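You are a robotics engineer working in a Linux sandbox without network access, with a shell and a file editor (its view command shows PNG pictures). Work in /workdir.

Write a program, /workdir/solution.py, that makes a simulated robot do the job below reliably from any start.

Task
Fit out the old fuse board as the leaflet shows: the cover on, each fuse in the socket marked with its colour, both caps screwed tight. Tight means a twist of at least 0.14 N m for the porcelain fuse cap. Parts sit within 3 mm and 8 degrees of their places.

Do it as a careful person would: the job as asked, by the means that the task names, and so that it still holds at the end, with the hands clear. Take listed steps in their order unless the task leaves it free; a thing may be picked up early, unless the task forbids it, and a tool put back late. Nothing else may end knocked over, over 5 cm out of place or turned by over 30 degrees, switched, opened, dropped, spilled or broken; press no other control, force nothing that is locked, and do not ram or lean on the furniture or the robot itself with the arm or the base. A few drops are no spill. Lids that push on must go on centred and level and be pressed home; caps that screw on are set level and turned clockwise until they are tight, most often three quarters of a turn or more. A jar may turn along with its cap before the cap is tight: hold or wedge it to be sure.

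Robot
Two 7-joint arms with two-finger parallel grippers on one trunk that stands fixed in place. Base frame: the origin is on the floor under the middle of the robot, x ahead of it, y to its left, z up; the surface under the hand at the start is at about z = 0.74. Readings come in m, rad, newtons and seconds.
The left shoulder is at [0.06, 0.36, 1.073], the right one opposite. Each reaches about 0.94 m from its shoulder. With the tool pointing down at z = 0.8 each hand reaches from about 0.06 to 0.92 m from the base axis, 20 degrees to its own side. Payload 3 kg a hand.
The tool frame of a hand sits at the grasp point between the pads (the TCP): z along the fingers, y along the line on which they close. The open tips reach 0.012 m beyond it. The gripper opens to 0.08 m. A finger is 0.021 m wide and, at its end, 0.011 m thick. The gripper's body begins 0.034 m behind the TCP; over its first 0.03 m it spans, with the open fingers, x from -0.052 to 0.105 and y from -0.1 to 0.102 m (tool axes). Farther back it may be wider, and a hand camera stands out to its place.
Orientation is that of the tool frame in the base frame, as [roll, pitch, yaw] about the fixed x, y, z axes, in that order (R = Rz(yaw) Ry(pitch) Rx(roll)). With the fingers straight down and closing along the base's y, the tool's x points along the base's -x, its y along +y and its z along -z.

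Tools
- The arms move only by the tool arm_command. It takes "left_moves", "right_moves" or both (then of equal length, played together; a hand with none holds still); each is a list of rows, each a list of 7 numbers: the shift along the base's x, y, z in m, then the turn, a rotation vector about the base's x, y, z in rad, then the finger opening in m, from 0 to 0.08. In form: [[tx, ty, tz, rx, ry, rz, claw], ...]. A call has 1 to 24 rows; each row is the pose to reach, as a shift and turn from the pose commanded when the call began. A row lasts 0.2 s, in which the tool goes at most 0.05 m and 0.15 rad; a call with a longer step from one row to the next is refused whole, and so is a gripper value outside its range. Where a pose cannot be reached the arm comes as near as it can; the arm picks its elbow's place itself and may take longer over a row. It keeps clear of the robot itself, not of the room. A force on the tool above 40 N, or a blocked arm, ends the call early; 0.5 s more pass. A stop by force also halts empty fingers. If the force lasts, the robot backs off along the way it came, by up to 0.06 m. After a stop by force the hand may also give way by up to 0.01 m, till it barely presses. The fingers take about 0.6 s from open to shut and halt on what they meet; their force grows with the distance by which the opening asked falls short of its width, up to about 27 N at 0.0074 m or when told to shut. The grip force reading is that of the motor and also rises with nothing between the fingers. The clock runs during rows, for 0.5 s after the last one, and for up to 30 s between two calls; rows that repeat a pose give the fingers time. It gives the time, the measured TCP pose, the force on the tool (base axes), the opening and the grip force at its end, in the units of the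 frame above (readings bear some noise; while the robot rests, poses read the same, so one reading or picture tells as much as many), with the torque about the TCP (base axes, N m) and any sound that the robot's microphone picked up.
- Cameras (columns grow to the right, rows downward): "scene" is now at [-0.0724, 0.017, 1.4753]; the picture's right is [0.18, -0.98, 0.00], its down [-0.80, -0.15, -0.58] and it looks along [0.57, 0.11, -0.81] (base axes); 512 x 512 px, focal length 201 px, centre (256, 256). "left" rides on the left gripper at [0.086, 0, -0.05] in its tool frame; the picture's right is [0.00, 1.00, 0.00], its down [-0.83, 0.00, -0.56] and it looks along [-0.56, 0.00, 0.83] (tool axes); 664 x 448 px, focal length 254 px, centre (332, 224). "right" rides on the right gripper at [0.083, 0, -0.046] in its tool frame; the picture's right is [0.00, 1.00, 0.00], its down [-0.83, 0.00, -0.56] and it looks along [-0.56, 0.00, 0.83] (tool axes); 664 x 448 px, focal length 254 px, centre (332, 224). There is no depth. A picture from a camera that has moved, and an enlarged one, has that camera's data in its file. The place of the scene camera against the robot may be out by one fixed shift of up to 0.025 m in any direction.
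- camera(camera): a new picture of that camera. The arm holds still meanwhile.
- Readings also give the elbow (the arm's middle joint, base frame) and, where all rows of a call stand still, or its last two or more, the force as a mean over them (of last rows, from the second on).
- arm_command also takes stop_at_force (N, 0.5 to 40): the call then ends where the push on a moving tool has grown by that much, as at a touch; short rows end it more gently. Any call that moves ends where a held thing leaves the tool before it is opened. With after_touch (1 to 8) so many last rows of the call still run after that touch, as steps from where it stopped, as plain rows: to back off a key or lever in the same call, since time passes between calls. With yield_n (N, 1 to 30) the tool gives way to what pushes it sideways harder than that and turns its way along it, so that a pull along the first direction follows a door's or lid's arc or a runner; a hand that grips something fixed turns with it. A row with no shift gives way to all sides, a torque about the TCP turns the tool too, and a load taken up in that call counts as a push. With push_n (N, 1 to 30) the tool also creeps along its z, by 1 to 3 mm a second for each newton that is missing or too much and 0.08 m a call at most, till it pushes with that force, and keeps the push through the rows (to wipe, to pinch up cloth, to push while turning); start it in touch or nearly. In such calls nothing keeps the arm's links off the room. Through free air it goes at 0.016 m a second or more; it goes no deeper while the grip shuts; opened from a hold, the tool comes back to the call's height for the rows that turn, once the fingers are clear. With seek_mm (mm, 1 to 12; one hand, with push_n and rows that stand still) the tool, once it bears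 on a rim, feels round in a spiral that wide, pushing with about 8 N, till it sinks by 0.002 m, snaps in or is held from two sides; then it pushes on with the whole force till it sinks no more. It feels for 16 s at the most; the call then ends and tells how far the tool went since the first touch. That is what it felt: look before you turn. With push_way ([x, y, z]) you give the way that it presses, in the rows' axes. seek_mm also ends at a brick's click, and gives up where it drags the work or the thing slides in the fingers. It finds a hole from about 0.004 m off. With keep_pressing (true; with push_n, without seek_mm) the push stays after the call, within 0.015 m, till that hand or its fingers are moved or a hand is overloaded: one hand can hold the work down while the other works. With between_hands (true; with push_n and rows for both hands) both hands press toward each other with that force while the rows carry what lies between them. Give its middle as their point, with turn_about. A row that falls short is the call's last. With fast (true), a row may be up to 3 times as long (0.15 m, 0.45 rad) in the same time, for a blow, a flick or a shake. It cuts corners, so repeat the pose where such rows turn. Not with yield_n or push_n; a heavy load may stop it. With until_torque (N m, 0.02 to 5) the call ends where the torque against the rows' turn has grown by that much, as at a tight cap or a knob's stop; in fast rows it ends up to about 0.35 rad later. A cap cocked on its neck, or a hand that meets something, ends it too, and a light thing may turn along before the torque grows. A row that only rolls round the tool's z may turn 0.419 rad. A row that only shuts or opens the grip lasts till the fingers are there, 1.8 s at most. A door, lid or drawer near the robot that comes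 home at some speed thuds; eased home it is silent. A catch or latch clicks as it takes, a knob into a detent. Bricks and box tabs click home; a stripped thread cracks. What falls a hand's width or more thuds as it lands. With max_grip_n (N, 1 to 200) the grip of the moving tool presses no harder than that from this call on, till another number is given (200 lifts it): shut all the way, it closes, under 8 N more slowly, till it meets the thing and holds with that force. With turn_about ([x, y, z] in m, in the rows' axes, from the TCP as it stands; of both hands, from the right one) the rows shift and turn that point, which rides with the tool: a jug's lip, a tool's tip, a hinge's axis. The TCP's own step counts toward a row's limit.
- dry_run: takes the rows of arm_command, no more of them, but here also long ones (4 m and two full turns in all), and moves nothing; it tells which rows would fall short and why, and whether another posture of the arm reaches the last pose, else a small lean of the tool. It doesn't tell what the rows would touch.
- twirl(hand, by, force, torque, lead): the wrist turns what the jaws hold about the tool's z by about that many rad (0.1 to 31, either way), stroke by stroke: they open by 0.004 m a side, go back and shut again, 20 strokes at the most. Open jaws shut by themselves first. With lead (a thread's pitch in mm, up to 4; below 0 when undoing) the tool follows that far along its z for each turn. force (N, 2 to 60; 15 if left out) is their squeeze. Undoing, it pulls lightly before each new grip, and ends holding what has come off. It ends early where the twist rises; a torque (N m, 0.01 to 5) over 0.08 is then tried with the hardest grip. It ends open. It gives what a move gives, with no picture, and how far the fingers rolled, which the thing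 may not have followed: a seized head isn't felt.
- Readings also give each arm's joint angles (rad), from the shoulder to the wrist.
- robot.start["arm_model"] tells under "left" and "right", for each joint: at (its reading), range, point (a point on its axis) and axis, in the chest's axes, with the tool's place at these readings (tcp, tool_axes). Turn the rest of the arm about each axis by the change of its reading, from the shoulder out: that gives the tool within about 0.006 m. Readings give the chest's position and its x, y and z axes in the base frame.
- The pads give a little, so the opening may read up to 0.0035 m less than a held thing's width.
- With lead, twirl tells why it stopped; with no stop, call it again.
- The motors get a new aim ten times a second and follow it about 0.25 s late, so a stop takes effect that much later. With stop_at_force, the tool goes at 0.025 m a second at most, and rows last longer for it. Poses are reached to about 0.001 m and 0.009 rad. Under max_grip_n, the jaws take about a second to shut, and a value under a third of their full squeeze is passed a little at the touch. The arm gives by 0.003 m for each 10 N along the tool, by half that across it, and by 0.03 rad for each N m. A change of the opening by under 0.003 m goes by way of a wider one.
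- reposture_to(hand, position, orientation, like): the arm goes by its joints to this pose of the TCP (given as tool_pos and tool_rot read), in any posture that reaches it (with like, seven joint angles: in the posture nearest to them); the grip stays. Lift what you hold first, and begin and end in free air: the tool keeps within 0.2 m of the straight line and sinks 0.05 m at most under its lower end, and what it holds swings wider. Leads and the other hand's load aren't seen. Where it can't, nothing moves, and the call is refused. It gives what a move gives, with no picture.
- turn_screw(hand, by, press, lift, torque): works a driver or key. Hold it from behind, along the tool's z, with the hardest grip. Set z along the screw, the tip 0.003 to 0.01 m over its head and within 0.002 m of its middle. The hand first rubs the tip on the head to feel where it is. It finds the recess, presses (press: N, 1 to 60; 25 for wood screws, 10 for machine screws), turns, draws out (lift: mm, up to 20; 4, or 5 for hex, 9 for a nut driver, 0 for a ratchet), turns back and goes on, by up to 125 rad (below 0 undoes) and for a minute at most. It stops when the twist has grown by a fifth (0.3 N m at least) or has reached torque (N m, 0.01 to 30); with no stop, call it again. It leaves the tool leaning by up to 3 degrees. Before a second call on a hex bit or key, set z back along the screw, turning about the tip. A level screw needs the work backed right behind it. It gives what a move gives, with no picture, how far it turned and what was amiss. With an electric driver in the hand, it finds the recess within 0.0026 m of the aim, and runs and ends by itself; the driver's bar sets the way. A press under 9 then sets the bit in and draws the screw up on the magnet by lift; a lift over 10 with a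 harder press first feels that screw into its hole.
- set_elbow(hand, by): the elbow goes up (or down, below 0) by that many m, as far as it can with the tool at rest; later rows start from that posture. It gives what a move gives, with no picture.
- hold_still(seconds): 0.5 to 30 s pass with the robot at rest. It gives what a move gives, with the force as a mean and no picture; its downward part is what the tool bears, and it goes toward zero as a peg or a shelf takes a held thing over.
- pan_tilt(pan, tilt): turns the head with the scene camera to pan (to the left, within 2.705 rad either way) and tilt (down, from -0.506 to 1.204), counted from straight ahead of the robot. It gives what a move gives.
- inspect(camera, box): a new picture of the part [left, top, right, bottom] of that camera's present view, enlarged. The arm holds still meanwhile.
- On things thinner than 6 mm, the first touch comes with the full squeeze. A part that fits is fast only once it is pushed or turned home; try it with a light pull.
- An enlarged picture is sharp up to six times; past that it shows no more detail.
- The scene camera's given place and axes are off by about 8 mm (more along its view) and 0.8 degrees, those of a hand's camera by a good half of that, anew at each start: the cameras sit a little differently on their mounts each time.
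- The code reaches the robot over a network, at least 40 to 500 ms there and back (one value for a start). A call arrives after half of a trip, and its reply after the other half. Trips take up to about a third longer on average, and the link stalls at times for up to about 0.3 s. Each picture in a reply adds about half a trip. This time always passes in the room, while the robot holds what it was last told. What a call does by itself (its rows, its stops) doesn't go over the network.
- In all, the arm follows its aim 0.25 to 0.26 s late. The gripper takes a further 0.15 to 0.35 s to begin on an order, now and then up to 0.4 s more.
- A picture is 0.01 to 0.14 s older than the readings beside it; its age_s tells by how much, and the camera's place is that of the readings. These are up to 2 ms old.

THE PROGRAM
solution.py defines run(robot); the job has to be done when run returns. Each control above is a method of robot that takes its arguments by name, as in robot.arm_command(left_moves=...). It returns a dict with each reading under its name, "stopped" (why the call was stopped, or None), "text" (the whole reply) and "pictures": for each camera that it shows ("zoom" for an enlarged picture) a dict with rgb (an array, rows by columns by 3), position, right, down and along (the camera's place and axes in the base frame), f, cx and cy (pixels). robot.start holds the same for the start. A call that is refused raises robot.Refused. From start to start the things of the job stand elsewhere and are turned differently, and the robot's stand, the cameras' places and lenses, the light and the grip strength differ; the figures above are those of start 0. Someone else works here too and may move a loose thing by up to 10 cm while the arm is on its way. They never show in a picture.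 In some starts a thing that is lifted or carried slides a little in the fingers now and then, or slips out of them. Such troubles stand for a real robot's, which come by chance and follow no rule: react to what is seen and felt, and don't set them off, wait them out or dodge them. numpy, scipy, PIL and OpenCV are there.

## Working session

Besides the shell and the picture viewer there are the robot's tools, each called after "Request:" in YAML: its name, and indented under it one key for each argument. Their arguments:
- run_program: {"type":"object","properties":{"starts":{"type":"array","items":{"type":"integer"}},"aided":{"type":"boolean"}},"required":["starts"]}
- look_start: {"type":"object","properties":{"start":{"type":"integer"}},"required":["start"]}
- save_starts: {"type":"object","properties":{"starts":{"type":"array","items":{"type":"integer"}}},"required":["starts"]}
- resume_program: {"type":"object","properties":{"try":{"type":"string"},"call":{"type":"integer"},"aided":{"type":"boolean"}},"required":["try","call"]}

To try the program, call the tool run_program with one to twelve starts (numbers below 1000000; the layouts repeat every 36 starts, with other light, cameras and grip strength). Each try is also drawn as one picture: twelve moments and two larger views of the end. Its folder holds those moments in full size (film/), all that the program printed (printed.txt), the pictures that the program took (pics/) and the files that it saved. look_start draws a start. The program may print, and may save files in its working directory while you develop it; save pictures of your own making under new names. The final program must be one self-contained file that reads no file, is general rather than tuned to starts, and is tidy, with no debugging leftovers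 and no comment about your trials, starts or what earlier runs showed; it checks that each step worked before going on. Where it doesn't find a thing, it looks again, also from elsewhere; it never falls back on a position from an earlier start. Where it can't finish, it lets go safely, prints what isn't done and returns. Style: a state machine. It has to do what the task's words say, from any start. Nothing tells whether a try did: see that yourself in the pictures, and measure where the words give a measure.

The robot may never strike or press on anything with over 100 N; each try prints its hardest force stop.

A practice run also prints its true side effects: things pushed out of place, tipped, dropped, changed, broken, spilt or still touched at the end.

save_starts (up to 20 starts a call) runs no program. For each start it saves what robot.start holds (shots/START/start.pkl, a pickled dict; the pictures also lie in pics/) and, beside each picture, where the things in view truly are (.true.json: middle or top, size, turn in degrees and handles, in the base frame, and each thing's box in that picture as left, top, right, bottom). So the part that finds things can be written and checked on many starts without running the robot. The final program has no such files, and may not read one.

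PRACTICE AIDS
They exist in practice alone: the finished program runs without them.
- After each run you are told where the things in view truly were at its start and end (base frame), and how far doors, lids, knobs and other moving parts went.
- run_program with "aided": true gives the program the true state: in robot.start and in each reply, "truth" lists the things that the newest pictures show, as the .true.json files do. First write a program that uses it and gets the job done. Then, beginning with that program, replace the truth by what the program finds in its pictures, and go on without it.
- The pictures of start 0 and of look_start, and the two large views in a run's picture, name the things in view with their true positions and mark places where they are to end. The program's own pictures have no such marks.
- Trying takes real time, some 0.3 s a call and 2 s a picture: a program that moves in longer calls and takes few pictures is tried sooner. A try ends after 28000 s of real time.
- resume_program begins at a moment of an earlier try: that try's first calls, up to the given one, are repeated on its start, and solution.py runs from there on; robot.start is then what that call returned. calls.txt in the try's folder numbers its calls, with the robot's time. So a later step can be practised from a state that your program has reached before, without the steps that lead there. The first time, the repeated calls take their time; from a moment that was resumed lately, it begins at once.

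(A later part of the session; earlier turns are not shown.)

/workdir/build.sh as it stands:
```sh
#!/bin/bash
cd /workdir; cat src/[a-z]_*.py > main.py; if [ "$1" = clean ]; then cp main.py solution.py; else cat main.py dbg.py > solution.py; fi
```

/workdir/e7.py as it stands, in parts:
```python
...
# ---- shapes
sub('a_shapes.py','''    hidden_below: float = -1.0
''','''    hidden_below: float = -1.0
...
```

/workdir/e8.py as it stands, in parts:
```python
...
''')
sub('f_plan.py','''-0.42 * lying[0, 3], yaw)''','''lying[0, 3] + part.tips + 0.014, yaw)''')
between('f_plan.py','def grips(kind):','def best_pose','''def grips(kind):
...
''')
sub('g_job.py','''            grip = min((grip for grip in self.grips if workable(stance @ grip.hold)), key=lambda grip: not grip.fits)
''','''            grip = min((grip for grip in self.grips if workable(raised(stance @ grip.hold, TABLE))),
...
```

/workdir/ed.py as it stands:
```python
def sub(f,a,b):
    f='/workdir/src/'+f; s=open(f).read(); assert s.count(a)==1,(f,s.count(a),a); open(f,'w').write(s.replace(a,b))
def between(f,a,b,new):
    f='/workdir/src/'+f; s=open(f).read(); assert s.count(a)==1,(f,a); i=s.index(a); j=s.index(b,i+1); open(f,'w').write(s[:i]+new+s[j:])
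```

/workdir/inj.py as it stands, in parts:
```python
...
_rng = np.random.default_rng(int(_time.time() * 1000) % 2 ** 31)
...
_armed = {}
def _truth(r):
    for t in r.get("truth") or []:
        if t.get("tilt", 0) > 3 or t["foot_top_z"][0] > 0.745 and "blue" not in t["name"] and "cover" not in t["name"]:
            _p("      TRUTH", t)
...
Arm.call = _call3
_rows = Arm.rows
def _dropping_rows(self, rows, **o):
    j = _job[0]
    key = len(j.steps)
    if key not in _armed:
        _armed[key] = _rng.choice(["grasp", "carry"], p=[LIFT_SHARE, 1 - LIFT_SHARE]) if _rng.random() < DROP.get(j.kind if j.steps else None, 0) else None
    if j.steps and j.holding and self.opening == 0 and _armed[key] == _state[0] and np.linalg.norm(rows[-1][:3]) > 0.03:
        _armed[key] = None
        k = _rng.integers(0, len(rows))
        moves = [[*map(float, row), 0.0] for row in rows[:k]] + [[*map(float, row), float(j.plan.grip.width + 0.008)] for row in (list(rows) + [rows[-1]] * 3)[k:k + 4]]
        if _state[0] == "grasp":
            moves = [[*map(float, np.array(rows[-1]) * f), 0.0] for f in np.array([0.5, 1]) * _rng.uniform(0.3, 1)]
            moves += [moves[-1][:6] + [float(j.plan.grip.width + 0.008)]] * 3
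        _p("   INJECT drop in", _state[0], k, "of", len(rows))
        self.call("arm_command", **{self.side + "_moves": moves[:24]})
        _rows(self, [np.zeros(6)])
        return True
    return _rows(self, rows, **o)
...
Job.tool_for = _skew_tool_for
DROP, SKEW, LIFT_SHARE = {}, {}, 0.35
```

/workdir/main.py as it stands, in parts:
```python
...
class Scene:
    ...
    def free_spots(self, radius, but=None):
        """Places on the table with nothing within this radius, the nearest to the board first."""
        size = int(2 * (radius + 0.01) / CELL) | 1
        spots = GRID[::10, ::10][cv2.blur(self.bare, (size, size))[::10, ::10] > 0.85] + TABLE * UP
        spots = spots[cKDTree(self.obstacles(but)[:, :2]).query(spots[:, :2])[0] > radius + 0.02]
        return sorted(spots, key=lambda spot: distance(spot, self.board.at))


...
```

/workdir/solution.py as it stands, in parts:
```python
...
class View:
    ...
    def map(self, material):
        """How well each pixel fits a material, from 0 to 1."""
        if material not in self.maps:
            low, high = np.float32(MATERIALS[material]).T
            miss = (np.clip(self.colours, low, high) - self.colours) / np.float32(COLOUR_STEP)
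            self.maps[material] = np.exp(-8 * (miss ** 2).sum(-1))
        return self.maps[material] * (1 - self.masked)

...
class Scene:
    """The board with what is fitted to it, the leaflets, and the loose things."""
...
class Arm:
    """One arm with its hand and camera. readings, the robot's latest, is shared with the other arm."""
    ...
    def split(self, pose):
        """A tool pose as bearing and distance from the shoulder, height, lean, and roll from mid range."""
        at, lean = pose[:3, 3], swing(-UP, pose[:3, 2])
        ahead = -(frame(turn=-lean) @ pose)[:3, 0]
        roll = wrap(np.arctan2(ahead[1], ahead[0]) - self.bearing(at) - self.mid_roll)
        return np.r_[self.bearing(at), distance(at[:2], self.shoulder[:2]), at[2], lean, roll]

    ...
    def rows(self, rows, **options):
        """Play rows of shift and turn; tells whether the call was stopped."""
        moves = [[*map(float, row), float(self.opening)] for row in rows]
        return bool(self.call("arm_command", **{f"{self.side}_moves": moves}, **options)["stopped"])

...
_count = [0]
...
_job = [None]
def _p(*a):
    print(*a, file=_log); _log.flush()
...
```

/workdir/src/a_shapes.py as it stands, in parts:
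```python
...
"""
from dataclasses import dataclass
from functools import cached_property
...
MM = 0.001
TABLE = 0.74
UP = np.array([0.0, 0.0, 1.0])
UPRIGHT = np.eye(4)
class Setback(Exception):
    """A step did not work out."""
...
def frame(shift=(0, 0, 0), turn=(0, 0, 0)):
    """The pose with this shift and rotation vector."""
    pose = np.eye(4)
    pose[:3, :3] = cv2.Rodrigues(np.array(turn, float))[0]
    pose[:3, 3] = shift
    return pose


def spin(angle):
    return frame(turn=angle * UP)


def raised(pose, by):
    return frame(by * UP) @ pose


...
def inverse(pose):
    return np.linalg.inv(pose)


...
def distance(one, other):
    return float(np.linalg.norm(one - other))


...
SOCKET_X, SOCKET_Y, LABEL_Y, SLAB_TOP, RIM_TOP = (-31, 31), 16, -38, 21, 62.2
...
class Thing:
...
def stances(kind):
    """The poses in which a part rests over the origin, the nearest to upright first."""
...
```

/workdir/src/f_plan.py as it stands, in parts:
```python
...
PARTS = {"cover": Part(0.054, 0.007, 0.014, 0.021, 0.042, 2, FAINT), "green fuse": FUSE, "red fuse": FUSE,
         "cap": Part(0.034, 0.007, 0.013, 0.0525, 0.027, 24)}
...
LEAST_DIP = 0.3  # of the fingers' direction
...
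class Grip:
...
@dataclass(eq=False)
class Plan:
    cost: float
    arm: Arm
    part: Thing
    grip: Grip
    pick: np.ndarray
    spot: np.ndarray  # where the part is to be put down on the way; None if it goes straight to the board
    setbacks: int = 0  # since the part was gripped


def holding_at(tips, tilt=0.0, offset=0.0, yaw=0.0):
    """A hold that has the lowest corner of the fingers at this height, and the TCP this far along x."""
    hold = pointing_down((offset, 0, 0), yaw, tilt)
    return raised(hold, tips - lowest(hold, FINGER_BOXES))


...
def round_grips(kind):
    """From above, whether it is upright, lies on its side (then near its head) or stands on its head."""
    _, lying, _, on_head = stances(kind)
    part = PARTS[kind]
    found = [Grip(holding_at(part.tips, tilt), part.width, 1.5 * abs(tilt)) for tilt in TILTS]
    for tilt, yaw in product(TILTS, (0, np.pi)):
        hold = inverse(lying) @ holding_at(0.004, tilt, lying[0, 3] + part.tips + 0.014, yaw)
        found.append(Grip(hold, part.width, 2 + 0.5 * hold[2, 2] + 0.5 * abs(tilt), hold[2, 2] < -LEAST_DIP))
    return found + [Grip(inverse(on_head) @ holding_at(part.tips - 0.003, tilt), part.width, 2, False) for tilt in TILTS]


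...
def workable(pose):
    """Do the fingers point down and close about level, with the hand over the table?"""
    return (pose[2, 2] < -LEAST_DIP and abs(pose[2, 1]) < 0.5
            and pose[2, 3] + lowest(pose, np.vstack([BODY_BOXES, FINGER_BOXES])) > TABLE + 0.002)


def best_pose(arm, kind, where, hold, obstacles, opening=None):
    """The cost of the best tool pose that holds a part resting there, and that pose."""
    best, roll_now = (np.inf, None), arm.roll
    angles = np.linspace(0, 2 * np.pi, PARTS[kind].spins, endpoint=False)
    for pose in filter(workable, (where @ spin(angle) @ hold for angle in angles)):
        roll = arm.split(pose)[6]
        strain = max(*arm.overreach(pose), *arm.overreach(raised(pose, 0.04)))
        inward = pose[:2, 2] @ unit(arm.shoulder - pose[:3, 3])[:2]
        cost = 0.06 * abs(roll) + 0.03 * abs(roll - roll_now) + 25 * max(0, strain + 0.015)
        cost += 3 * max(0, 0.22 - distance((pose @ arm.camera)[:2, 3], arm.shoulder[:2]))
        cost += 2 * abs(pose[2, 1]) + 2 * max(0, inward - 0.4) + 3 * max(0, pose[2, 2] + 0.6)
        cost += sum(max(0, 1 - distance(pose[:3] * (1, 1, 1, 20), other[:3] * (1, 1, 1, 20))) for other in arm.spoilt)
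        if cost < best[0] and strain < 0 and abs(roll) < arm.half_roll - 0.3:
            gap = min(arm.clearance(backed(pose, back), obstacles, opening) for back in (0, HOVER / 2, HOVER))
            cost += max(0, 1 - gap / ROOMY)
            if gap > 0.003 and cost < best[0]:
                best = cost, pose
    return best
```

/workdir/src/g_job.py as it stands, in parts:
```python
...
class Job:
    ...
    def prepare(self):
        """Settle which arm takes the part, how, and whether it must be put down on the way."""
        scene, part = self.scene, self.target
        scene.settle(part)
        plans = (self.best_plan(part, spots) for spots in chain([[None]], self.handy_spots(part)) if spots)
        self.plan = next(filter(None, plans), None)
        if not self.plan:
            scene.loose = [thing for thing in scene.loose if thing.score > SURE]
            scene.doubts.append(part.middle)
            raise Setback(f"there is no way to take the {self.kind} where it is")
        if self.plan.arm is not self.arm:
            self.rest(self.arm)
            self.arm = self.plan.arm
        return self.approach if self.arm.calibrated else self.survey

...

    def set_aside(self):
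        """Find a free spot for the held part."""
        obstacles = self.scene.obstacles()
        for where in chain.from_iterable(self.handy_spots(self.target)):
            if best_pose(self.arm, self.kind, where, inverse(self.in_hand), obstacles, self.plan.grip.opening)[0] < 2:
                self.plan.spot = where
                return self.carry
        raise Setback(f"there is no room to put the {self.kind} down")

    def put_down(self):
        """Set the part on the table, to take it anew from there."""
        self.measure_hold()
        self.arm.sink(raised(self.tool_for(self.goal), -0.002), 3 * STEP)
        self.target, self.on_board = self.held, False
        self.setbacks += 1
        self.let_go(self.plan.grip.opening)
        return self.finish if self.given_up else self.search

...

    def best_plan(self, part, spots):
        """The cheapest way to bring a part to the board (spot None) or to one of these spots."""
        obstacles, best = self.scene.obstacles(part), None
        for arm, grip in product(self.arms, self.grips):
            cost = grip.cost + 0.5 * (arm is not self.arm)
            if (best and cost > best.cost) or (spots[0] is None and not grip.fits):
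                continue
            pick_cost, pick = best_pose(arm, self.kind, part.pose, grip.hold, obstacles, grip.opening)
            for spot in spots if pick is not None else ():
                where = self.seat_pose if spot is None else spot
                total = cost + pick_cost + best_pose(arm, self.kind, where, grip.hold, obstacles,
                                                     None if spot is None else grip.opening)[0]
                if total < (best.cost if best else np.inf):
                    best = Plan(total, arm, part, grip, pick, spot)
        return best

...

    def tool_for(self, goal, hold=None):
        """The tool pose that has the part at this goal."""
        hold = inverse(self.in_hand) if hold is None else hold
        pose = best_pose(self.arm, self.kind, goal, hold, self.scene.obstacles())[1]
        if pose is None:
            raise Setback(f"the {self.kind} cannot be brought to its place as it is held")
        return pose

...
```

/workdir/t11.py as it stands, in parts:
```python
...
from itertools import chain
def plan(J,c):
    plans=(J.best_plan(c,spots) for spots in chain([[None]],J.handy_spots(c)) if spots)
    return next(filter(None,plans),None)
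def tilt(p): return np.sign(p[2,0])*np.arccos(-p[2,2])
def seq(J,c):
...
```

```bash
cd /workdir && cat > e9.py <<'E'
from ed import *
sub('f_plan.py','''        found.append(Grip(hold, part.width, 2 + 0.5 * hold[2, 2] + 0.5 * abs(tilt), hold[2, 2] < -LEAST_DIP))
''','''        found.append(Grip(hold, part.width, 2 + abs(tilt) / 2, workable(raised(hold, TABLE + part.seat - SLAB_TOP * MM))))
    length = on_head[2, 3]
    found.append(Grip(inverse(lying) @ holding_at(0.004, 0, lying[0, 3] + length / 2, np.pi / 2), length, 2.5, False))
''')
sub('f_plan.py','''    """From above, whether it is upright, lies on its side (then near its head) or stands on its head."""''',
'''    """From above: upright; lying on its side, near its head or else by both ends; and standing on its head."""''')
between('f_plan.py','def best_pose','        roll = arm','''def tool_poses(kind, where, hold):
    """The workable tool poses that hold a part resting there."""
    angles = np.linspace(0, 2 * np.pi, PARTS[kind].spins, endpoint=False)
    return [pose for pose in (where @ spin(angle) @ hold for angle in angles) if workable(pose)]


def best_pose(arm, kind, where, hold, obstacles, opening=None):
    """The cost of the best of those tool poses, and that pose."""
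    best, roll_now = (np.inf, None), arm.roll
    for pose in tool_poses(kind, where, hold):
''')
between('f_plan.py','class Plan:','def holding_at','''class Plan:
    cost: float
    arm: Arm
    grip: Grip
    pick: np.ndarray
    spot: np.ndarray = None  # where the part is to be put down on the way; None if it goes straight to the board
    setbacks: int = 0  # since the part was gripped


''')
sub('a_shapes.py','import dataclass','import dataclass, replace')
sub('g_job.py','''        plans = (self.best_plan(part, spots) for spots in chain([[None]], self.handy_spots(part)) if spots)
        self.plan = next(filter(None, plans), None)
''','''        picks = self.picks()
        self.plan = self.cheapest([plan for plan in picks if plan.grip.fits], [None]) or self.detour(picks)
''')
between('g_job.py','    def set_aside(self):','    def put_down','''    def set_aside(self):
        """Find a free spot for the held part."""
        self.plan = self.detour([replace(self.plan, grip=replace(self.plan.grip, hold=inverse(self.in_hand)))]) or self.plan
        if self.plan.spot is None:
            raise Setback(f"there is no room to put the {self.kind} down")
        return self.carry

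''')
between('g_job.py','    def best_plan(self','    def tool_for','''    def picks(self):
        """The ways to take the part where it rests, the cheapest first."""
        obstacles, found = self.scene.obstacles(self.target), []
        for arm, grip in product(self.arms, self.grips):
            cost, pick = best_pose(arm, self.kind, self.target.pose, grip.hold, obstacles, grip.opening)
            if pick is not None:
                found.append(Plan(cost + grip.cost + 0.5 * (arm is not self.arm), arm, grip, pick))
        return sorted(found, key=lambda plan: plan.cost)

    def cheapest(self, picks, spots):
        """The best way to go on from one of these picks to one of these spots (None: the part's place)."""
        obstacles, best, least = self.scene.obstacles(self.target), None, np.inf
        for plan, spot in product(picks, spots):
            where, opening = (self.seat_pose, None) if spot is None else (spot, plan.grip.opening)
            if plan.cost < least:
                cost = plan.cost + best_pose(plan.arm, self.kind, where, plan.grip.hold, obstacles, opening)[0]
                if cost < least:
                    best, least = replace(plan, cost=cost, spot=spot), cost
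        return best

    def detour(self, picks):
        """A plan that puts the part down on the free table, as near to upright as one of these picks allows."""
        for stance in stances(self.kind):
            able = [plan for plan in picks if tool_poses(self.kind, raised(stance, TABLE), plan.grip.hold)]
            if able and (plan := self.cheapest(able, self.handy_spots(stance))):
                return plan
        return None

    def handy_spots(self, stance):
        """Poses in this stance, on the free table near the board, from which the part is easy to take on."""
        part, board = self.target, self.scene.board
        obstacles, found = self.scene.obstacles(part), []
        arm = min(self.arms, key=lambda arm: distance(arm.shoulder, board.at))
        grip = min((grip for grip in self.grips if workable(raised(stance @ grip.hold, TABLE))),
                   key=lambda grip: (not grip.fits, round((stance @ grip.hold)[2, 2], 2)))
        spots = self.scene.free_spots(Thing(self.kind, UPRIGHT).radius, part)[:150:4]
        for heading in np.arange(1 if stance is UPRIGHT and self.kind != "cover" else 8) * np.pi / 4:
            poses = [frame(spot, heading * UP) @ stance for spot in spots]
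            costs = [best_pose(arm, self.kind, pose, grip.hold, obstacles, grip.opening)[0]
                     + distance(spot, board.at) + distance(spot, part.at) for spot, pose in zip(spots, poses)]
            found += [poses[k] for k in np.argsort(costs)[:3] if costs[k] < np.inf]
        return found

''')
E
python3 e9.py; ./build.sh; python3 - <<'E'
s=open('/workdir/t11.py').read()
i=s.index('def plan(J,c):'); j=s.index('def tilt')
s=s[:i]+'''def plan(J,c):
    J.target=c; picks=J.picks()
    return J.cheapest([p for p in picks if p.grip.fits],[None]) or J.detour(picks)
'''+s[j:]
open('/workdir/t11.py','w').write(s)
E
export OMP_NUM_THREADS=1 OPENBLAS_NUM_THREADS=1; (timeout 500 python3 t18.py 1 35 > t18b.out 2>&1 &); timeout 500 python3 t18.py 0 35; sleep 15; cat t18b.out
```

```text
30 cap stance 3 table gap 50 [0.69 0.03] 4.2l w34 t-0.40 r-1.5 8s -> -0.30 [0.53 0.15] ; 4.3r w34 t-0.40 r1.6 1s
9 cap stance 3 table gap 29 [ 0.67 -0.22] 3.5r w34 t-0.40 r-0.1 5s -> -0.30 [ 0.65 -0.28] ; 4.6r w34 t-0.40 r-1.7 1s
19 cover stance 3 table gap 6 [ 0.84 -0.26] 4.5r w54 t0.60 r1.7 2s -> 0.00 [0.54 0.16] ; 1.9r w54 t1.07 r-2.4 1s
26 red fuse stance 1 table gap 54 [0.45 0.14] 4.3r w22 t-0.40 r-2.4 1s
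1 red fuse stance 1 table gap 5 [0.55 0.09] 3.0r w22 t-0.00 r1.5 3s -> 0.00 [ 0.64 -0.21] ; 4.4r w22 t-0.40 r2.1 0s
35 cap stance 3 slab gap 8 [ 0.7  -0.13] 3.6r w34 t-0.50 r1.0 9s -> -0.30 [ 0.76 -0.25] ; 4.1r w34 t-0.40 r0.7 1s
18 green fuse stance 1 table gap 35 [0.75 0.03] 2.6r w22 t0.20 r2.4 3s -> 0.00 [ 0.63 -0.16] ; 4.1r w22 t-0.40 r-0.3 1s
13 cap stance 1 table gap 35 [ 0.75 -0.24] 2.1r w34 t-0.00 r-1.6 2s -> 0.00 [ 0.8  -0.26] ; 3.9r w34 t-0.40 r-0.1 0s
28 cap stance 1 table gap 36 [ 0.76 -0.26] 2.8r w34 t-0.20 r0.3 3s -> 0.00 [ 0.71 -0.36] ; 4.1r w34 t-0.40 r2.4 0s
27 cap stance 1 table gap 27 [0.7  0.09] NONE
13 cover stance 2 table gap 44 [ 0.87 -0.26] 3.0r w36 t0.75 r2.0 1s -> 0.00 [0.76 0.14] ; 1.9r w54 t-0.82 r0.2 1s -> 1.00 [0.58 0.18] ; 0.7r w54 t-0.00 r-2.4 2s
30 cap stance 1 table gap 56 [0.75 0.04] 2.7l w34 t-0.00 r2.2 3s -> 0.00 [0.5  0.18] ; 4.2r w34 t-0.40 r1.5 1s
17 red fuse stance 1 table gap 91 [0.56 0.07] 3.9r w22 t-0.40 r-0.1 0s
35 green fuse stance 1 slab gap 14 [ 0.7  -0.06] 3.4r w50 t-0.00 r-0.6 4s -> 0.00 [0.52 0.12] ; 4.3r w22 t-0.40 r1.6 1s
0 cap stance 1 table gap 98 [0.68 0.17] 4.5l w34 t-0.40 r-0.4 0s
9 green fuse stance 1 slab gap 9 [ 0.66 -0.1 ] 3.4r w50 t-0.00 r-0.8 4s -> 0.00 [0.53 0.17] ; 4.2r w22 t-0.40 r0.8 0s
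29 cap stance 3 slab gap 12 [ 0.64 -0.13] 3.6r w34 t-0.50 r-0.1 5s -> -0.30 [ 0.79 -0.41] ; 4.1r w34 t-0.40 r-2.3 0s
34 cap stance 3 table gap 59 [ 0.88 -0.11] 4.0r w34 t-0.40 r-0.7 3s -> -0.30 [ 0.82 -0.26] ; 4.4r w34 t-0.40 r-2.5 0s
34 cap stance 3 table gap 54 [ 0.54 -0.2 ] 3.5r w34 t-0.40 r0.0 6s -> -0.30 [ 0.73 -0.28] ; 3.9r w34 t-0.40 r0.7 0s
33 green fuse stance 1 table gap 8 [0.48 0.11] 3.1r w50 t-0.00 r-0.3 3s -> 0.00 [ 0.71 -0.25] ; 4.4r w22 t-0.40 r1.4 0s
17 red fuse stance 1 table gap 56 [0.6 0. ] 2.4r w22 t-0.20 r-0.8 5s -> 0.00 [ 0.4  -0.36] ; 3.9r w22 t-0.40 r-2.5 1s
33 red fuse stance 1 slab gap 22 [ 0.68 -0.05] 3.6r w50 t-0.00 r-2.2 4s -> 0.00 [ 0.53 -0.1 ] ; 4.2r w22 t-0.40 r1.1 1s
35 cap stance 1 table gap 49 [ 0.65 -0.24] 4.0r w34 t-0.40 r-0.3 0s
31 cap stance 1 slab gap 29 [ 0.78 -0.06] 3.5r w34 t-0.33 r-0.8 3s -> 0.00 [0.6  0.02] ; 4.1r w34 t-0.40 r2.5 1s
2 cap stance 3 table gap 75 [ 0.44 -0.19] 3.5r w34 t-0.40 r-0.2 7s -> -0.30 [ 0.46 -0.28] ; 4.1r w34 t-0.40 r0.6 0s
4 cap stance 3 table gap 30 [0.58 0.12] 3.6r w34 t-0.40 r1.7 4s -> -0.30 [ 0.73 -0.19] ; 3.8r w34 t-0.40 r0.6 0s
32 cap stance 1 table gap 112 [ 0.84 -0.16] 4.0r w34 t-0.40 r-1.3 0s
26 red fuse stance 1 table gap 47 [0.48 0.1 ] 2.6r w22 t0.30 r-2.1 2s -> 0.00 [ 0.7  -0.27] ; 4.3r w22 t-0.40 r2.2 0s
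31 cover stance 2 table gap 12 [0.62 0.03] NONE
30 cover stance 2 table gap 41 [ 0.78 -0.19] 2.6r w36 t0.50 r1.6 1s -> 0.00 [0.48 0.22] ; 1.7r w54 t-0.97 r0.7 1s
15 red fuse stance 1 table gap 45 [0.28 0.09] 3.8r w22 t-0.40 r0.3 0s
7 cover stance 2 table gap 5 [ 0.86 -0.13] NONE
25 cap stance 3 table gap 11 [ 0.56 -0.03] 2.7r w34 t0.30 r-0.1 36s -> -1.00 [0.61 0.03] ; 3.6r w34 t-0.40 r1.0 5s -> -0.30 [ 0.49 -0.41] ; 4.1r w34 t-0.40 r-2.3 0s
21 cap stance 3 table gap 23 [0.76 0.05] 4.1l w34 t-0.40 r-0.7 3s -> -0.30 [0.68 0.16] ; 3.9r w34 t-0.40 r-0.7 0s
20 green fuse stance 1 table gap 68 [0.56 0.16] 4.8l w22 t-0.40 r-0.2 2s -> 1.00 [0.58 0.21] ; 0.1r w22 t-0.00 r-0.0 2s
bad 3
17 red fuse stance 1 slab gap 11 [ 0.58 -0.08] 2.9r w22 t-0.00 r0.3 4s -> 0.00 [0.6  0.02] ; 3.7r w22 t-0.40 r-0.6 1s
30 red fuse stance 1 table gap 9 [ 0.52 -0.11] NONE
17 red fuse stance 1 table gap 82 [0.55 0.21] 3.7r w22 t-0.40 r0.1 0s
13 cap stance 3 table gap 36 [0.63 0.01] 3.7r w34 t-0.40 r2.4 6s -> -0.30 [0.6  0.16] ; 3.9r w34 t-0.40 r0.8 1s
33 cap stance 3 slab gap 8 [ 0.7  -0.06] 3.7r w34 t-0.50 r-2.3 7s -> -0.30 [0.63 0.1 ] ; 4.5r w34 t-0.40 r0.9 1s
31 cover stance 2 table gap 13 [ 0.64 -0.08] 2.3r w36 t0.75 r0.1 1s -> 0.00 [ 0.89 -0.34] ; 1.9r w54 t1.07 r1.5 0s
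28 red fuse stance 1 table gap 15 [0.44 0.02] 2.7r w22 t-0.00 r-2.3 4s -> 0.00 [0.47 0.04] ; 4.2r w22 t-0.40 r2.4 1s
30 cover stance 2 table gap 56 [ 0.81 -0.18] 2.5r w36 t0.75 r1.6 2s -> 0.00 [0.51 0.19] ; 1.7r w54 t-0.97 r0.7 1s
21 cover stance 2 slab gap 20 [ 0.72 -0.04] 2.6r w36 t-0.50 r0.5 1s -> 0.00 [ 0.81 -0.21] ; 1.9r w54 t1.07 r2.2 0s
22 cap stance 3 table gap 40 [0.74 0.01] 2.5r w34 t0.20 r2.1 36s -> -1.00 [ 0.58 -0.18] ; 3.5r w34 t-0.40 r-0.1 5s -> -0.30 [ 0.68 -0.28] ; 4.0r w34 t-0.40 r-1.7 0s
10 red fuse stance 1 table gap 86 [ 0.28 -0.51] 2.3r w22 t0.30 r-1.4 3s -> 0.00 [ 0.31 -0.63] ; 4.1r w22 t-0.40 r0.1 0s
25 green fuse stance 1 slab gap 7 [ 0.51 -0.21] 3.1r w22 t-0.20 r-0.6 6s -> 0.00 [ 0.55 -0.36] ; 4.3r w22 t-0.40 r2.4 1s
3 red fuse stance 1 table gap 23 [ 0.51 -0.01] 2.3r w22 t0.20 r0.4 4s -> 0.00 [ 0.56 -0.02] ; 4.3r w22 t-0.40 r2.5 1s
32 cap stance 3 table gap 34 [0.49 0.08] 3.6r w34 t-0.40 r1.4 8s -> -0.30 [0.45 0.19] ; 4.0r w34 t-0.40 r0.6 0s
18 cap stance 1 table gap 42 [0.75 0.05] NONE
25 cap stance 1 table gap 7 [ 0.58 -0.04] 3.9l w33 t-0.00 r-0.3 3s -> 0.00 [0.46 0.02] ; 3.9r w34 t-0.40 r0.1 0s
13 cap stance 1 table gap 16 [0.72 0.06] 2.8r w33 t-0.00 r-2.3 1s -> 0.00 [0.63 0.13] ; 4.0r w34 t-0.40 r0.9 0s
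10 cap stance 1 table gap 19 [ 0.42 -0.49] 2.6r w34 t0.30 r0.6 2s -> 0.00 [ 0.44 -0.42] ; 4.3r w34 t-0.40 r2.5 0s
26 cover stance 3 table gap 41 [ 0.67 -0.3 ] 3.8r w54 t0.75 r2.5 2s -> 0.00 [ 0.76 -0.26] ; 1.8r w54 t-0.97 r-2.5 0s
11 red fuse stance 1 slab gap 10 [ 0.5  -0.08] 4.1r w22 t-0.50 r-2.5 1s
23 cover stance 2 table gap 9 [ 0.54 -0.17] 2.8r w36 t0.75 r2.5 2s -> 0.00 [ 0.62 -0.34] ; 1.8r w54 t-0.97 r-1.6 0s
29 cap stance 3 table gap 27 [ 0.81 -0.2 ] 3.5r w34 t-0.40 r0.6 3s -> -0.30 [ 0.79 -0.28] ; 4.3r w34 t-0.40 r0.7 0s
24 cap stance 3 table gap 71 [0.55 0.14] 3.6r w34 t-0.40 r0.8 4s -> -0.30 [ 0.79 -0.32] ; 2.3r w34 t-0.00 r0.7 2s -> 0.00 [0.42 0.2 ] ; 4.1r w34 t-0.40 r2.1 0s
22 red fuse stance 1 table gap 12 [0.55 0.03] 3.5r w50 t-0.00 r-2.1 2s -> 0.00 [0.43 0.21] ; 4.0r w22 t-0.40 r1.4 0s
24 cap stance 3 table gap 42 [ 0.75 -0.13] 3.6r w34 t-0.40 r0.4 3s -> -0.30 [ 0.73 -0.29] ; 4.0r w34 t-0.40 r-2.5 0s
16 red fuse stance 1 table gap 42 [ 0.48 -0.32] NONE
9 red fuse stance 1 table gap 25 [0.67 0.02] 2.7r w50 t-0.00 r-2.4 2s -> 0.00 [0.62 0.14] ; 4.5r w22 t-0.40 r0.9 0s
5 cover stance 1 table gap 126 [ 0.86 -0.3 ] 2.1r w36 t-0.82 r-0.1 1s -> 0.00 [ 0.79 -0.34] ; 1.7r w54 t-0.97 r0.8 0s
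1 red fuse stance 1 slab gap 38 [ 0.58 -0.03] 5.0l w22 t-0.56 r-0.1 1s
2 cap stance 3 slab gap 6 [ 0.39 -0.51] 3.5r w34 t-0.50 r1.5 5s -> -0.30 [ 0.36 -0.66] ; 4.2r w34 t-0.40 r0.0 0s
30 cover stance 3 table gap 7 [ 0.74 -0.18] 4.5r w54 t-0.50 r0.4 1s -> 0.00 [0.48 0.22] ; 1.7r w54 t-0.97 r0.7 0s
29 red fuse stance 1 slab gap 30 [ 0.68 -0.2 ] 4.1r w22 t-0.50 r1.1 1s
28 cap stance 1 table gap 46 [ 0.83 -0.21] 2.3r w34 t-0.00 r-1.1 2s -> 0.00 [ 0.78 -0.3 ] ; 3.9r w34 t-0.40 r-0.9 0s
2 cap stance 3 table gap 33 [ 0.41 -0.32] 3.6r w34 t-0.40 r-2.3 6s -> -0.30 [ 0.46 -0.28] ; 4.1r w34 t-0.40 r0.6 0s
13 cap stance 1 table gap 19 [ 0.75 -0.21] 2.7r w34 t0.40 r-1.6 2s -> 0.00 [ 0.74 -0.28] ; 4.0r w34 t-0.40 r-1.7 0s
bad 3
```

```bash
cd /workdir && python3 - <<'E'
from ed import *
sub('f_plan.py','workable(raised(hold, TABLE + part.seat - SLAB_TOP * MM))','workable(raised(hold, TABLE + part.seat))')
s=open('inj.py').read()
i=s.index('def _truth(r):'); j=s.index('_rows = Arm.rows')
s=s[:i]+'''_NAMES = {"cover": "two-hole fuse cover", "red fuse": "red bottle fuse", "green fuse": "green bottle fuse", "cap": "porcelain fuse cap"}
def _truth():
    j = _job[0]
    found = [t for t in j.robot.camera(camera=j.arm.side).get("truth") or [] if t["name"] == _NAMES[j.kind]]
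    for t in found: _p("      TRUTH", t["centre"], "yaw", t["yaw"], "tilt", t["tilt"], t["foot_top_z"])
    return found
_identify2 = Scene.identify
def _identify3(self, views, suspect):
    part = _identify2(self, views, suspect)
    _pickle.dump(_truth(), open("tr%03d.pkl" % (_count[0] - 3), "wb"))
    return part
Scene.identify = _identify3
'''+s[j:]
s=s.replace('''            moves += [moves[-1][:6]''','''            if _rng.random() < FLING:
                axis = j.arm.pose[:3, 1] * _rng.choice([1, -1]) if j.kind != "cover" or _rng.random() < 0.4 else j.arm.pose[:3, 0] * _rng.choice([1, -1])
                top = np.array(rows[-1]); top[2] = 0.09; angle = _rng.uniform(0.5, 0.9)
                moves = [[*map(float, top * f), 0.0] for f in (0.4, 0.7, 1)] + [[*map(float, top[:3]), *map(float, axis * angle * f), 0.0] for f in np.linspace(0, 1, 8)[1:]]
            moves += [moves[-1][:6]''').replace('DROP, SKEW, LIFT_SHARE = {}, {}, 0.35','DROP, SKEW, LIFT_SHARE, FLING = {}, {}, 0.35, 0.5')
open('inj.py','w').write(s)
E
cat > inj.sh <<'E'
#!/bin/bash
cd /workdir; ./build.sh; cat inj.py >> solution.py; echo "$1" >> solution.py
E
chmod +x inj.sh; ./inj.sh 'DROP={"cover":1,"green fuse":1,"cap":0.7}'; cat > st.sh <<'E'
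#!/bin/bash
# st.sh run : the states, setbacks and identifications
grep -n -E "^[0-9.]+ [A-Z_]+|!!|IDENT|TRUTH|INJECT|plan:|left the tool" runs/$1/log.txt | sed -e "s/\[('//" -e "s/')\]//" -e "s/', '/ /" -e "s/', None)\]//" | cut -c1-${2:-170} | awk '/^[0-9]+:[0-9.]+ [A-Z]/{split($1,a,":"); printf "%s ", a[1]":"$2; next}{print ""; sub(/^[0-9]+: */,""); print "   "$0}' | grep -v '^$'; echo
E
chmod +x st.sh
```

```text
(no output)
```

Request:
run_program:
  starts: [1,3,12,26]
  aided: true

```text
start 1: the program ran to its end; ended at 437 s after 157 calls; force stops 0; side effects: none; picture: runs/035_start1/film.png
truly, at the start (base frame, m): slate fuse board middle [0.635, -0.02, 0.771], turned -83.0 degrees; two-hole fuse cover middle [0.81, -0.173, 0.758], turned -44.0 degrees; red bottle fuse middle [0.511, 0.099, 0.765], turned -59.0 degrees; green bottle fuse middle [0.578, 0.141, 0.765], turned -47.0 degrees; porcelain fuse cap middle [0.431, 0.004, 0.756], turned -47.0 degrees; porcelain fuse cap middle [0.747, 0.074, 0.756], turned -39.0 degrees; blue bottle fuse middle [0.449, 0.088, 0.771], turned 135.0 degrees; wooden fuse stand middle [0.449, 0.088, 0.753], turned -45.0 degrees; fuse board leaflet middle [0.824, 0.25, 0.873], turned -32.0 degrees
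truly, at the end (base frame, m): slate fuse board middle [0.634, -0.023, 0.771], turned -83.0 degrees; two-hole fuse cover middle [0.652, -0.022, 0.784], turned -83.0 degrees; red bottle fuse middle [0.511, 0.099, 0.765], turned -59.0 degrees; green bottle fuse middle [0.578, 0.141, 0.765], turned -47.0 degrees; porcelain fuse cap middle [0.431, 0.004, 0.756], turned -47.0 degrees; porcelain fuse cap middle [0.747, 0.074, 0.756], turned -39.0 degrees; blue bottle fuse middle [0.449, 0.088, 0.771], turned 135.0 degrees; wooden fuse stand middle [0.449, 0.088, 0.753], turned -45.0 degrees; fuse board leaflet middle [0.824, 0.25, 0.873], turned -32.0 degrees
Setback in carry: the arm did not get to its pose
Not done: cover, green fuse (green socket), red fuse (red socket), cap (green socket), cap (red socket)

start 3: the program ran to its end; ended at 2605 s after 1147 calls; force stops 0; side effects: none; picture: runs/035_start3/film.png
truly, at the start (base frame, m): slate fuse board middle [0.567, -0.161, 0.771], turned 143.0 degrees; two-hole fuse cover middle [0.529, -0.355, 0.758], turned -40.0 degrees; red bottle fuse middle [0.511, 0.035, 0.765], turned 173.0 degrees; green bottle fuse middle [0.402, -0.145, 0.765], turned 102.0 degrees; porcelain fuse cap middle [0.625, 0.163, 0.756], turned -15.0 degrees; porcelain fuse cap middle [0.398, -0.235, 0.756], turned 150.0 degrees; blue bottle fuse middle [0.48, 0.145, 0.771], turned 90.0 degrees; wooden fuse stand middle [0.48, 0.145, 0.753], turned -90.0 degrees; fuse board leaflet middle [0.85, -0.077, 0.873], turned -85.0 degrees; porcelain switch insert middle [0.49, -0.63, 0.764], turned -65.0 degrees
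truly, at the end (base frame, m): slate fuse board middle [0.567, -0.161, 0.771], turned 143.0 degrees; two-hole fuse cover middle [0.558, -0.174, 0.779], turned -36.0 degrees; red bottle fuse middle [0.511, 0.035, 0.765], turned 173.0 degrees; green bottle fuse middle [0.536, -0.163, 0.811], turned 31.0 degrees; porcelain fuse cap middle [0.625, 0.163, 0.756], turned -15.0 degrees; porcelain fuse cap middle [0.398, -0.235, 0.756], turned 150.0 degrees
Setback in carry: the arm did not get to its pose
Setback in check: the cover is not in its place
Setback in carry: the arm did not get to its pose
Setback in check: the green fuse is not in its place
Setback in search: the green fuse is nowhere to be seen
Setback in search: the green fuse is nowhere to be seen
Setback in search: the green fuse is nowhere to be seen
Setback in search: the green fuse is nowhere to be seen
Setback in search: the green fuse is nowhere to be seen
Setback in search: the green fuse is nowhere to be seen
Setback in search: the green fuse is nowhere to be seen
Setback in search: the green fuse is nowhere to be seen
Setback in search: the green fuse is nowhere to be seen
Setback in search: the green fuse is nowhere to be seen
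Setback in search: the green fuse is nowhere to be seen
Not done: green fuse (green socket), red fuse (red socket), cap (green socket), cap (red socket)

start 12: the program ran to its end; ended at 599 s after 322 calls; force stops 0; side effects: none; picture: runs/035_start12/film.png
truly, at the start (base frame, m): slate fuse board middle [0.515, -0.079, 0.771], turned -176.0 degrees; two-hole fuse cover middle [0.504, -0.332, 0.758], turned 100.0 degrees; red bottle fuse middle [0.402, 0.195, 0.765], turned 9.0 degrees; green bottle fuse middle [0.456, 0.029, 0.765], turned -143.0 degrees; porcelain fuse cap middle [0.664, -0.153, 0.756], turned -111.0 degrees; porcelain fuse cap middle [0.49, -0.222, 0.756], turned -129.0 degrees; blue bottle fuse middle [0.48, 0.145, 0.771], turned 90.0 degrees; wooden fuse stand middle [0.48, 0.145, 0.753], turned -90.0 degrees; fuse board leaflet middle [0.826, -0.065, 0.873], turned -95.0 degrees
truly, at the end (base frame, m): slate fuse board middle [0.515, -0.079, 0.771], turned -176.0 degrees; two-hole fuse cover middle [0.516, -0.095, 0.779], turned -176.0 degrees; red bottle fuse middle [0.402, 0.195, 0.765], turned 9.0 degrees; green bottle fuse middle [0.547, -0.092, 0.794], turned -177.0 degrees; porcelain fuse cap middle [0.664, -0.153, 0.756], turned -111.0 degrees; porcelain fuse cap middle [0.49, -0.222, 0.756], turned -129.0 degrees; blue bottle fuse middle [0.48, 0.145, 0.771], turned 90.0 degrees; wooden fuse stand middle [0.48, 0.145, 0.753], turned -90.0 degrees
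Setback in carry: the arm did not get to its pose
Setback in check: the cover is not in its place
Setback in carry: the green fuse is not in the fingers
Setback in check: the green fuse is not in its place
Setback in approach: the arm did not get to its pose
Setback in approach: the arm did not get to its pose
Setback in approach: the arm did not get to its pose
Setback in approach: the arm did not get to its pose
Setback in approach: the arm did not get to its pose
Setback in approach: the arm did not get to its pose
Setback in approach: the arm did not get to its pose
Setback in approach: the arm did not get to its pose
Setback in approach: the arm did not get to its pose
Setback in approach: the arm did not get to its pose
Setback in approach: the arm did not get to its pose
Setback in approach: the arm did not get to its pose
Setback in approach: the arm did not get to its pose
Not done: red fuse (red socket), cap (green socket), cap (red socket)

start 26: the program ran to its end; ended at 273 s after 135 calls; force stops 0; side effects: none; picture: runs/035_start26/film.png
truly, at the start (base frame, m): slate fuse board middle [0.58, -0.064, 0.771], turned -41.0 degrees; two-hole fuse cover middle [0.71, -0.312, 0.758], turned -65.0 degrees; red bottle fuse middle [0.453, 0.157, 0.765], turned -97.0 degrees; green bottle fuse middle [0.35, 0.027, 0.765], turned -26.0 degrees; porcelain fuse cap middle [0.593, 0.087, 0.756], turned -134.0 degrees; porcelain fuse cap middle [0.653, -0.215, 0.756], turned 46.0 degrees; fuse board leaflet middle [0.847, 0.158, 0.873], turned -28.0 degrees; blue bottle fuse middle [0.414, 0.053, 0.771], turned 135.0 degrees; wooden fuse stand middle [0.414, 0.053, 0.753], turned -45.0 degrees
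truly, at the end (base frame, m): slate fuse board middle [0.58, -0.064, 0.771], turned -41.0 degrees; two-hole fuse cover middle [0.617, -0.071, 0.799], turned -33.0 degrees; red bottle fuse middle [0.453, 0.157, 0.765], turned -97.0 degrees; green bottle fuse middle [0.35, 0.027, 0.765], turned -26.0 degrees; porcelain fuse cap middle [0.593, 0.087, 0.756], turned -134.0 degrees; porcelain fuse cap middle [0.653, -0.215, 0.756], turned 46.0 degrees; blue bottle fuse middle [0.414, 0.053, 0.771], turned 135.0 degrees; wooden fuse stand middle [0.414, 0.053, 0.753], turned -45.0 degrees; fuse board leaflet middle [0.847, 0.158, 0.873], turned -28.0 degrees
Setback in carry: the arm did not get to its pose
Setback in check: the board is not where it was
Setback in check: the board is not where it was
Setback in check: the board is not where it was
Setback in check: the board is not where it was
Setback in check: the board is not where it was
Setback in check: the board is not where it was
Setback in check: the board is not where it was
Setback in check: the board is not where it was
Setback in check: the board is not where it was
Setback in check: the board is not where it was
Setback in check: the board is not where it was
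Setback in check: the board is not where it was
Not done: cover, green fuse (green socket), red fuse (red socket), cap (green socket), cap (red socket)
```

```bash
cd /workdir; ./st.sh 035_start1 | head -20; echo ----; ./st.sh 035_start3 | head -34; echo ----; ./st.sh 035_start12 | head -44; echo; ./st.sh 035_start26 | head
```

```text
1:FIND_BOARD 3:SURVEY 24:CHOOSE 25:PREPARE 
   plan: cost 0.69 right pick [ 0.244  0.773  0.759  0.     0.    -0.     1.349] gripcost 0.00 spot None
27:APPROACH 33:GRASP 41:CARRY 
   INJECT drop in carry 6 of 7
   !! Setback('the arm did not get to its pose')
46:RECOVER 53:CHECK 63:SEAT 71:CHECK 81:SEAT 89:CHECK 99:SEAT 107:CHECK 117:SEAT 125:CHECK 135:SEAT 143:CHECK 153:SEAT 161:CHECK 171:SEAT 179:CHECK 189:SEAT 197:CHECK 207:SEAT 215:CHECK 225:SEAT 233:CHECK 243:SEAT 251:CHECK 261:GIVE_UP 262:FINISH 

----
1:FIND_BOARD 5:SURVEY 26:CHOOSE 27:PREPARE 
   plan: cost 0.78 right pick [ 0.01   0.468  0.759 -0.    -0.     0.    -1.488] gripcost 0.00 spot None
29:APPROACH 35:GRASP 43:CARRY 
   INJECT drop in carry 3 of 5
   !! Setback('the arm did not get to its pose')
48:RECOVER 55:CHECK 
   !! Setback('the cover is not in its place')
66:RECOVER 73:SEARCH 
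   IDENTIFY suspect 1.00 at [ 0.477 -0.269  0.742] z.z -1.00 -> score 0.80 support 160 middle [ 0.478 -0.269  0.741] z-axis [-0.  0. -1.]
   TRUTH [0.479, -0.27, 0.758] yaw -60.0 tilt 180 [0.74, 0.776]
86:PREPARE 
   plan: cost 3.73 right pick [ 0.117  0.443  0.772  0.52   0.299 -0.    -1.951] gripcost 3.35 spot [ 0.55  -0.498  0.801]
89:APPROACH 95:GRASP 103:CARRY 105:PUT_DOWN 118:SEARCH 
   IDENTIFY suspect 0.60 at [ 0.557 -0.516  0.801] z.z 0.00 -> score 0.56 support 55 middle [ 0.55  -0.466  0.801] z-axis [0.012 1.    0.   ]
   TRUTH [0.551, -0.482, 0.801] yaw -90.0 tilt 90 [0.74, 0.862]
133:PREPARE 
   plan: cost 1.80 right pick [-0.217  0.502  0.846 -0.971  0.012  0.    -2.152] gripcost 1.35 spot None
135:APPROACH 140:GRASP 148:CARRY 158:INSERT 169:CHECK 179:NEXT_STEP 180:CHOOSE 181:PREPARE 
   plan: cost 0.14 right pick [ 0.563  0.403  0.776  0.     0.    -0.     1.008] gripcost 0.00 spot None
184:APPROACH 190:GRASP 198:CARRY 
   INJECT drop in carry 5 of 10
   !! Setback('the arm did not get to its pose')
203:RECOVER 210:CHECK 
   !! Setback('the green fuse is not in its place')
221:RECOVER 227:SEARCH 
   IDENTIFY suspect 0.64 at [ 0.554 -0.129  0.793] z.z 1.00 -> score 0.10 support -118 middle [ 0.551 -0.133  0.791] z-axis [0. 0. 1.]
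   TRUTH [0.536, -0.163, 0.811] yaw 31.0 tilt 56 [0.785, 0.838]
   IDENTIFY suspect 0.67 at [ 0.621 -0.148  0.754] z.z -0.30 -> score 0.24 support -43 middle [ 0.616 -0.151  0.754] z-axis [ 0.546  0.784 -0.296]
   TRUTH [0.536, -0.163, 0.811] yaw 31.0 tilt 56 [0.785, 0.838]
   IDENTIFY suspect 0.46 at [0.33  0.19  0.775] z.z -0.30 -> score 0.00 support 0 middle [0.33  0.19  0.775] z-axis [-0.919 -0.26  -0.296]
   TRUTH [0.536, -0.163, 0.811] yaw 31.0 tilt 56 [0.785, 0.838]
   IDENTIFY suspect 0.61 at [ 0.266 -0.413  0.754] z.z -0.30 -> score 0.00 support 0 middle [ 0.266 -0.413  0.754] z-axis [-0.19   0.936 -0.296]
   TRUTH [0.536, -0.163, 0.811] yaw 31.0 tilt 56 [0.785, 0.838]
   !! Setback('the green fuse is nowhere to be seen')
----
1:FIND_BOARD 3:SURVEY 24:CHOOSE 25:PREPARE 
   plan: cost 0.72 right pick [ 0.063  0.445  0.759  0.     0.    -0.     0.898] gripcost 0.00 spot None
27:APPROACH 33:GRASP 41:CARRY 
   INJECT drop in carry 8 of 12
   !! Setback('the arm did not get to its pose')
46:RECOVER 53:CHECK 
   !! Setback('the cover is not in its place')
64:RECOVER 71:SEARCH 
   IDENTIFY suspect 1.00 at [ 0.54  -0.202  0.767] z.z 0.00 -> score 0.59 support 87 middle [ 0.541 -0.202  0.767] z-axis [-0.128 -0.992  0.   ]
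   TRUTH [0.543, -0.186, 0.767] yaw -7.0 tilt 90 [0.74, 0.794]
84:PREPARE 
   plan: cost 2.58 right pick [ 0.302  0.561  0.785  0.064  0.496 -0.    -1.215] gripcost 2.00 spot [ 0.687 -0.347  0.801]
86:APPROACH 91:GRASP 99:CARRY 101:PUT_DOWN 114:SEARCH 
   IDENTIFY suspect 0.66 at [ 0.7   -0.379  0.801] z.z 0.00 -> score 0.61 support 81 middle [ 0.711 -0.373  0.8  ] z-axis [ 0.701 -0.713  0.   ]
   TRUTH [0.699, -0.361, 0.801] yaw 135.0 tilt 90 [0.74, 0.862]
128:PREPARE 
   plan: cost 2.06 right pick [-0.02   0.651  0.845  0.585  0.575 -0.     1.582] gripcost 1.57 spot None
130:APPROACH 135:GRASP 143:CARRY 153:INSERT 164:CHECK 174:NEXT_STEP 175:CHOOSE 176:PREPARE 
   plan: cost 0.24 right pick [ 0.778  0.555  0.776  0.    -0.     0.    -0.516] gripcost 0.00 spot None
179:APPROACH 185:GRASP 
   INJECT drop in grasp 0 of 2
195:CARRY 
   !! Setback('the green fuse is not in the fingers')
197:RECOVER 204:CHECK 
   !! Setback('the green fuse is not in its place')
215:RECOVER 221:SEARCH 
   IDENTIFY suspect 0.91 at [0.456 0.028 0.772] z.z 1.00 -> score 0.90 support 239 middle [0.456 0.028 0.772] z-axis [0. 0. 1.]
   TRUTH [0.456, 0.028, 0.765] yaw -143.0 tilt 0 [0.74, 0.79]
234:PREPARE 
   plan: cost 0.35 right pick [ 0.776  0.554  0.777 -0.194 -0.047  0.     0.247] gripcost 0.30 spot None
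237:APPROACH 243:GRASP 251:CARRY 261:INSERT 269:CHECK 279:NEXT_STEP 280:CHOOSE 281:PREPARE 
   plan: cost 0.25 right pick [ 1.019  0.652  0.776  0.     0.    -0.     1.337] gripcost 0.00 spot None
283:APPROACH 
   !! Setback('the arm did not get to its pose')
286:RECOVER 293:SEARCH 
   IDENTIFY suspect 0.91 at [0.402 0.196 0.772] z.z 1.00 -> score 0.86 support 214 middle [0.402 0.195 0.772] z-axis [0. 0. 1.]
   TRUTH [0.402, 0.195, 0.765] yaw 9.0 tilt 0 [0.74, 0.79]
306:PREPARE 
   plan: cost 0.22 right pick [ 1.019  0.652  0.776 -0.     0.     0.     1.348] gripcost 0.00 spot None
308:APPROACH 
   !! Setback('the arm did not get to its pose')
311:RECOVER 317:SEARCH 
   IDENTIFY suspect 0.85 at [0.402 0.195 0.772] z.z 1.00 -> score 0.87 support 221 middle [0.402 0.195 0.772] z-axis [0. 0. 1.]
   TRUTH [0.402, 0.195, 0.765] yaw 9.0 tilt 0 [0.74, 0.79]

1:FIND_BOARD 3:SURVEY 24:CHOOSE 25:PREPARE 
   plan: cost 0.75 right pick [ 0.074  0.657  0.759  0.     0.    -0.     1.171] gripcost 0.00 spot None
27:APPROACH 33:GRASP 41:CARRY 
   INJECT drop in carry 6 of 9
   !! Setback('the arm did not get to its pose')
46:RECOVER 53:CHECK 
   !! Setback('the board is not where it was')
59:RECOVER 66:CHECK 
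   !! Setback('the board is not where it was')
72:RECOVER 79:CHECK 
```

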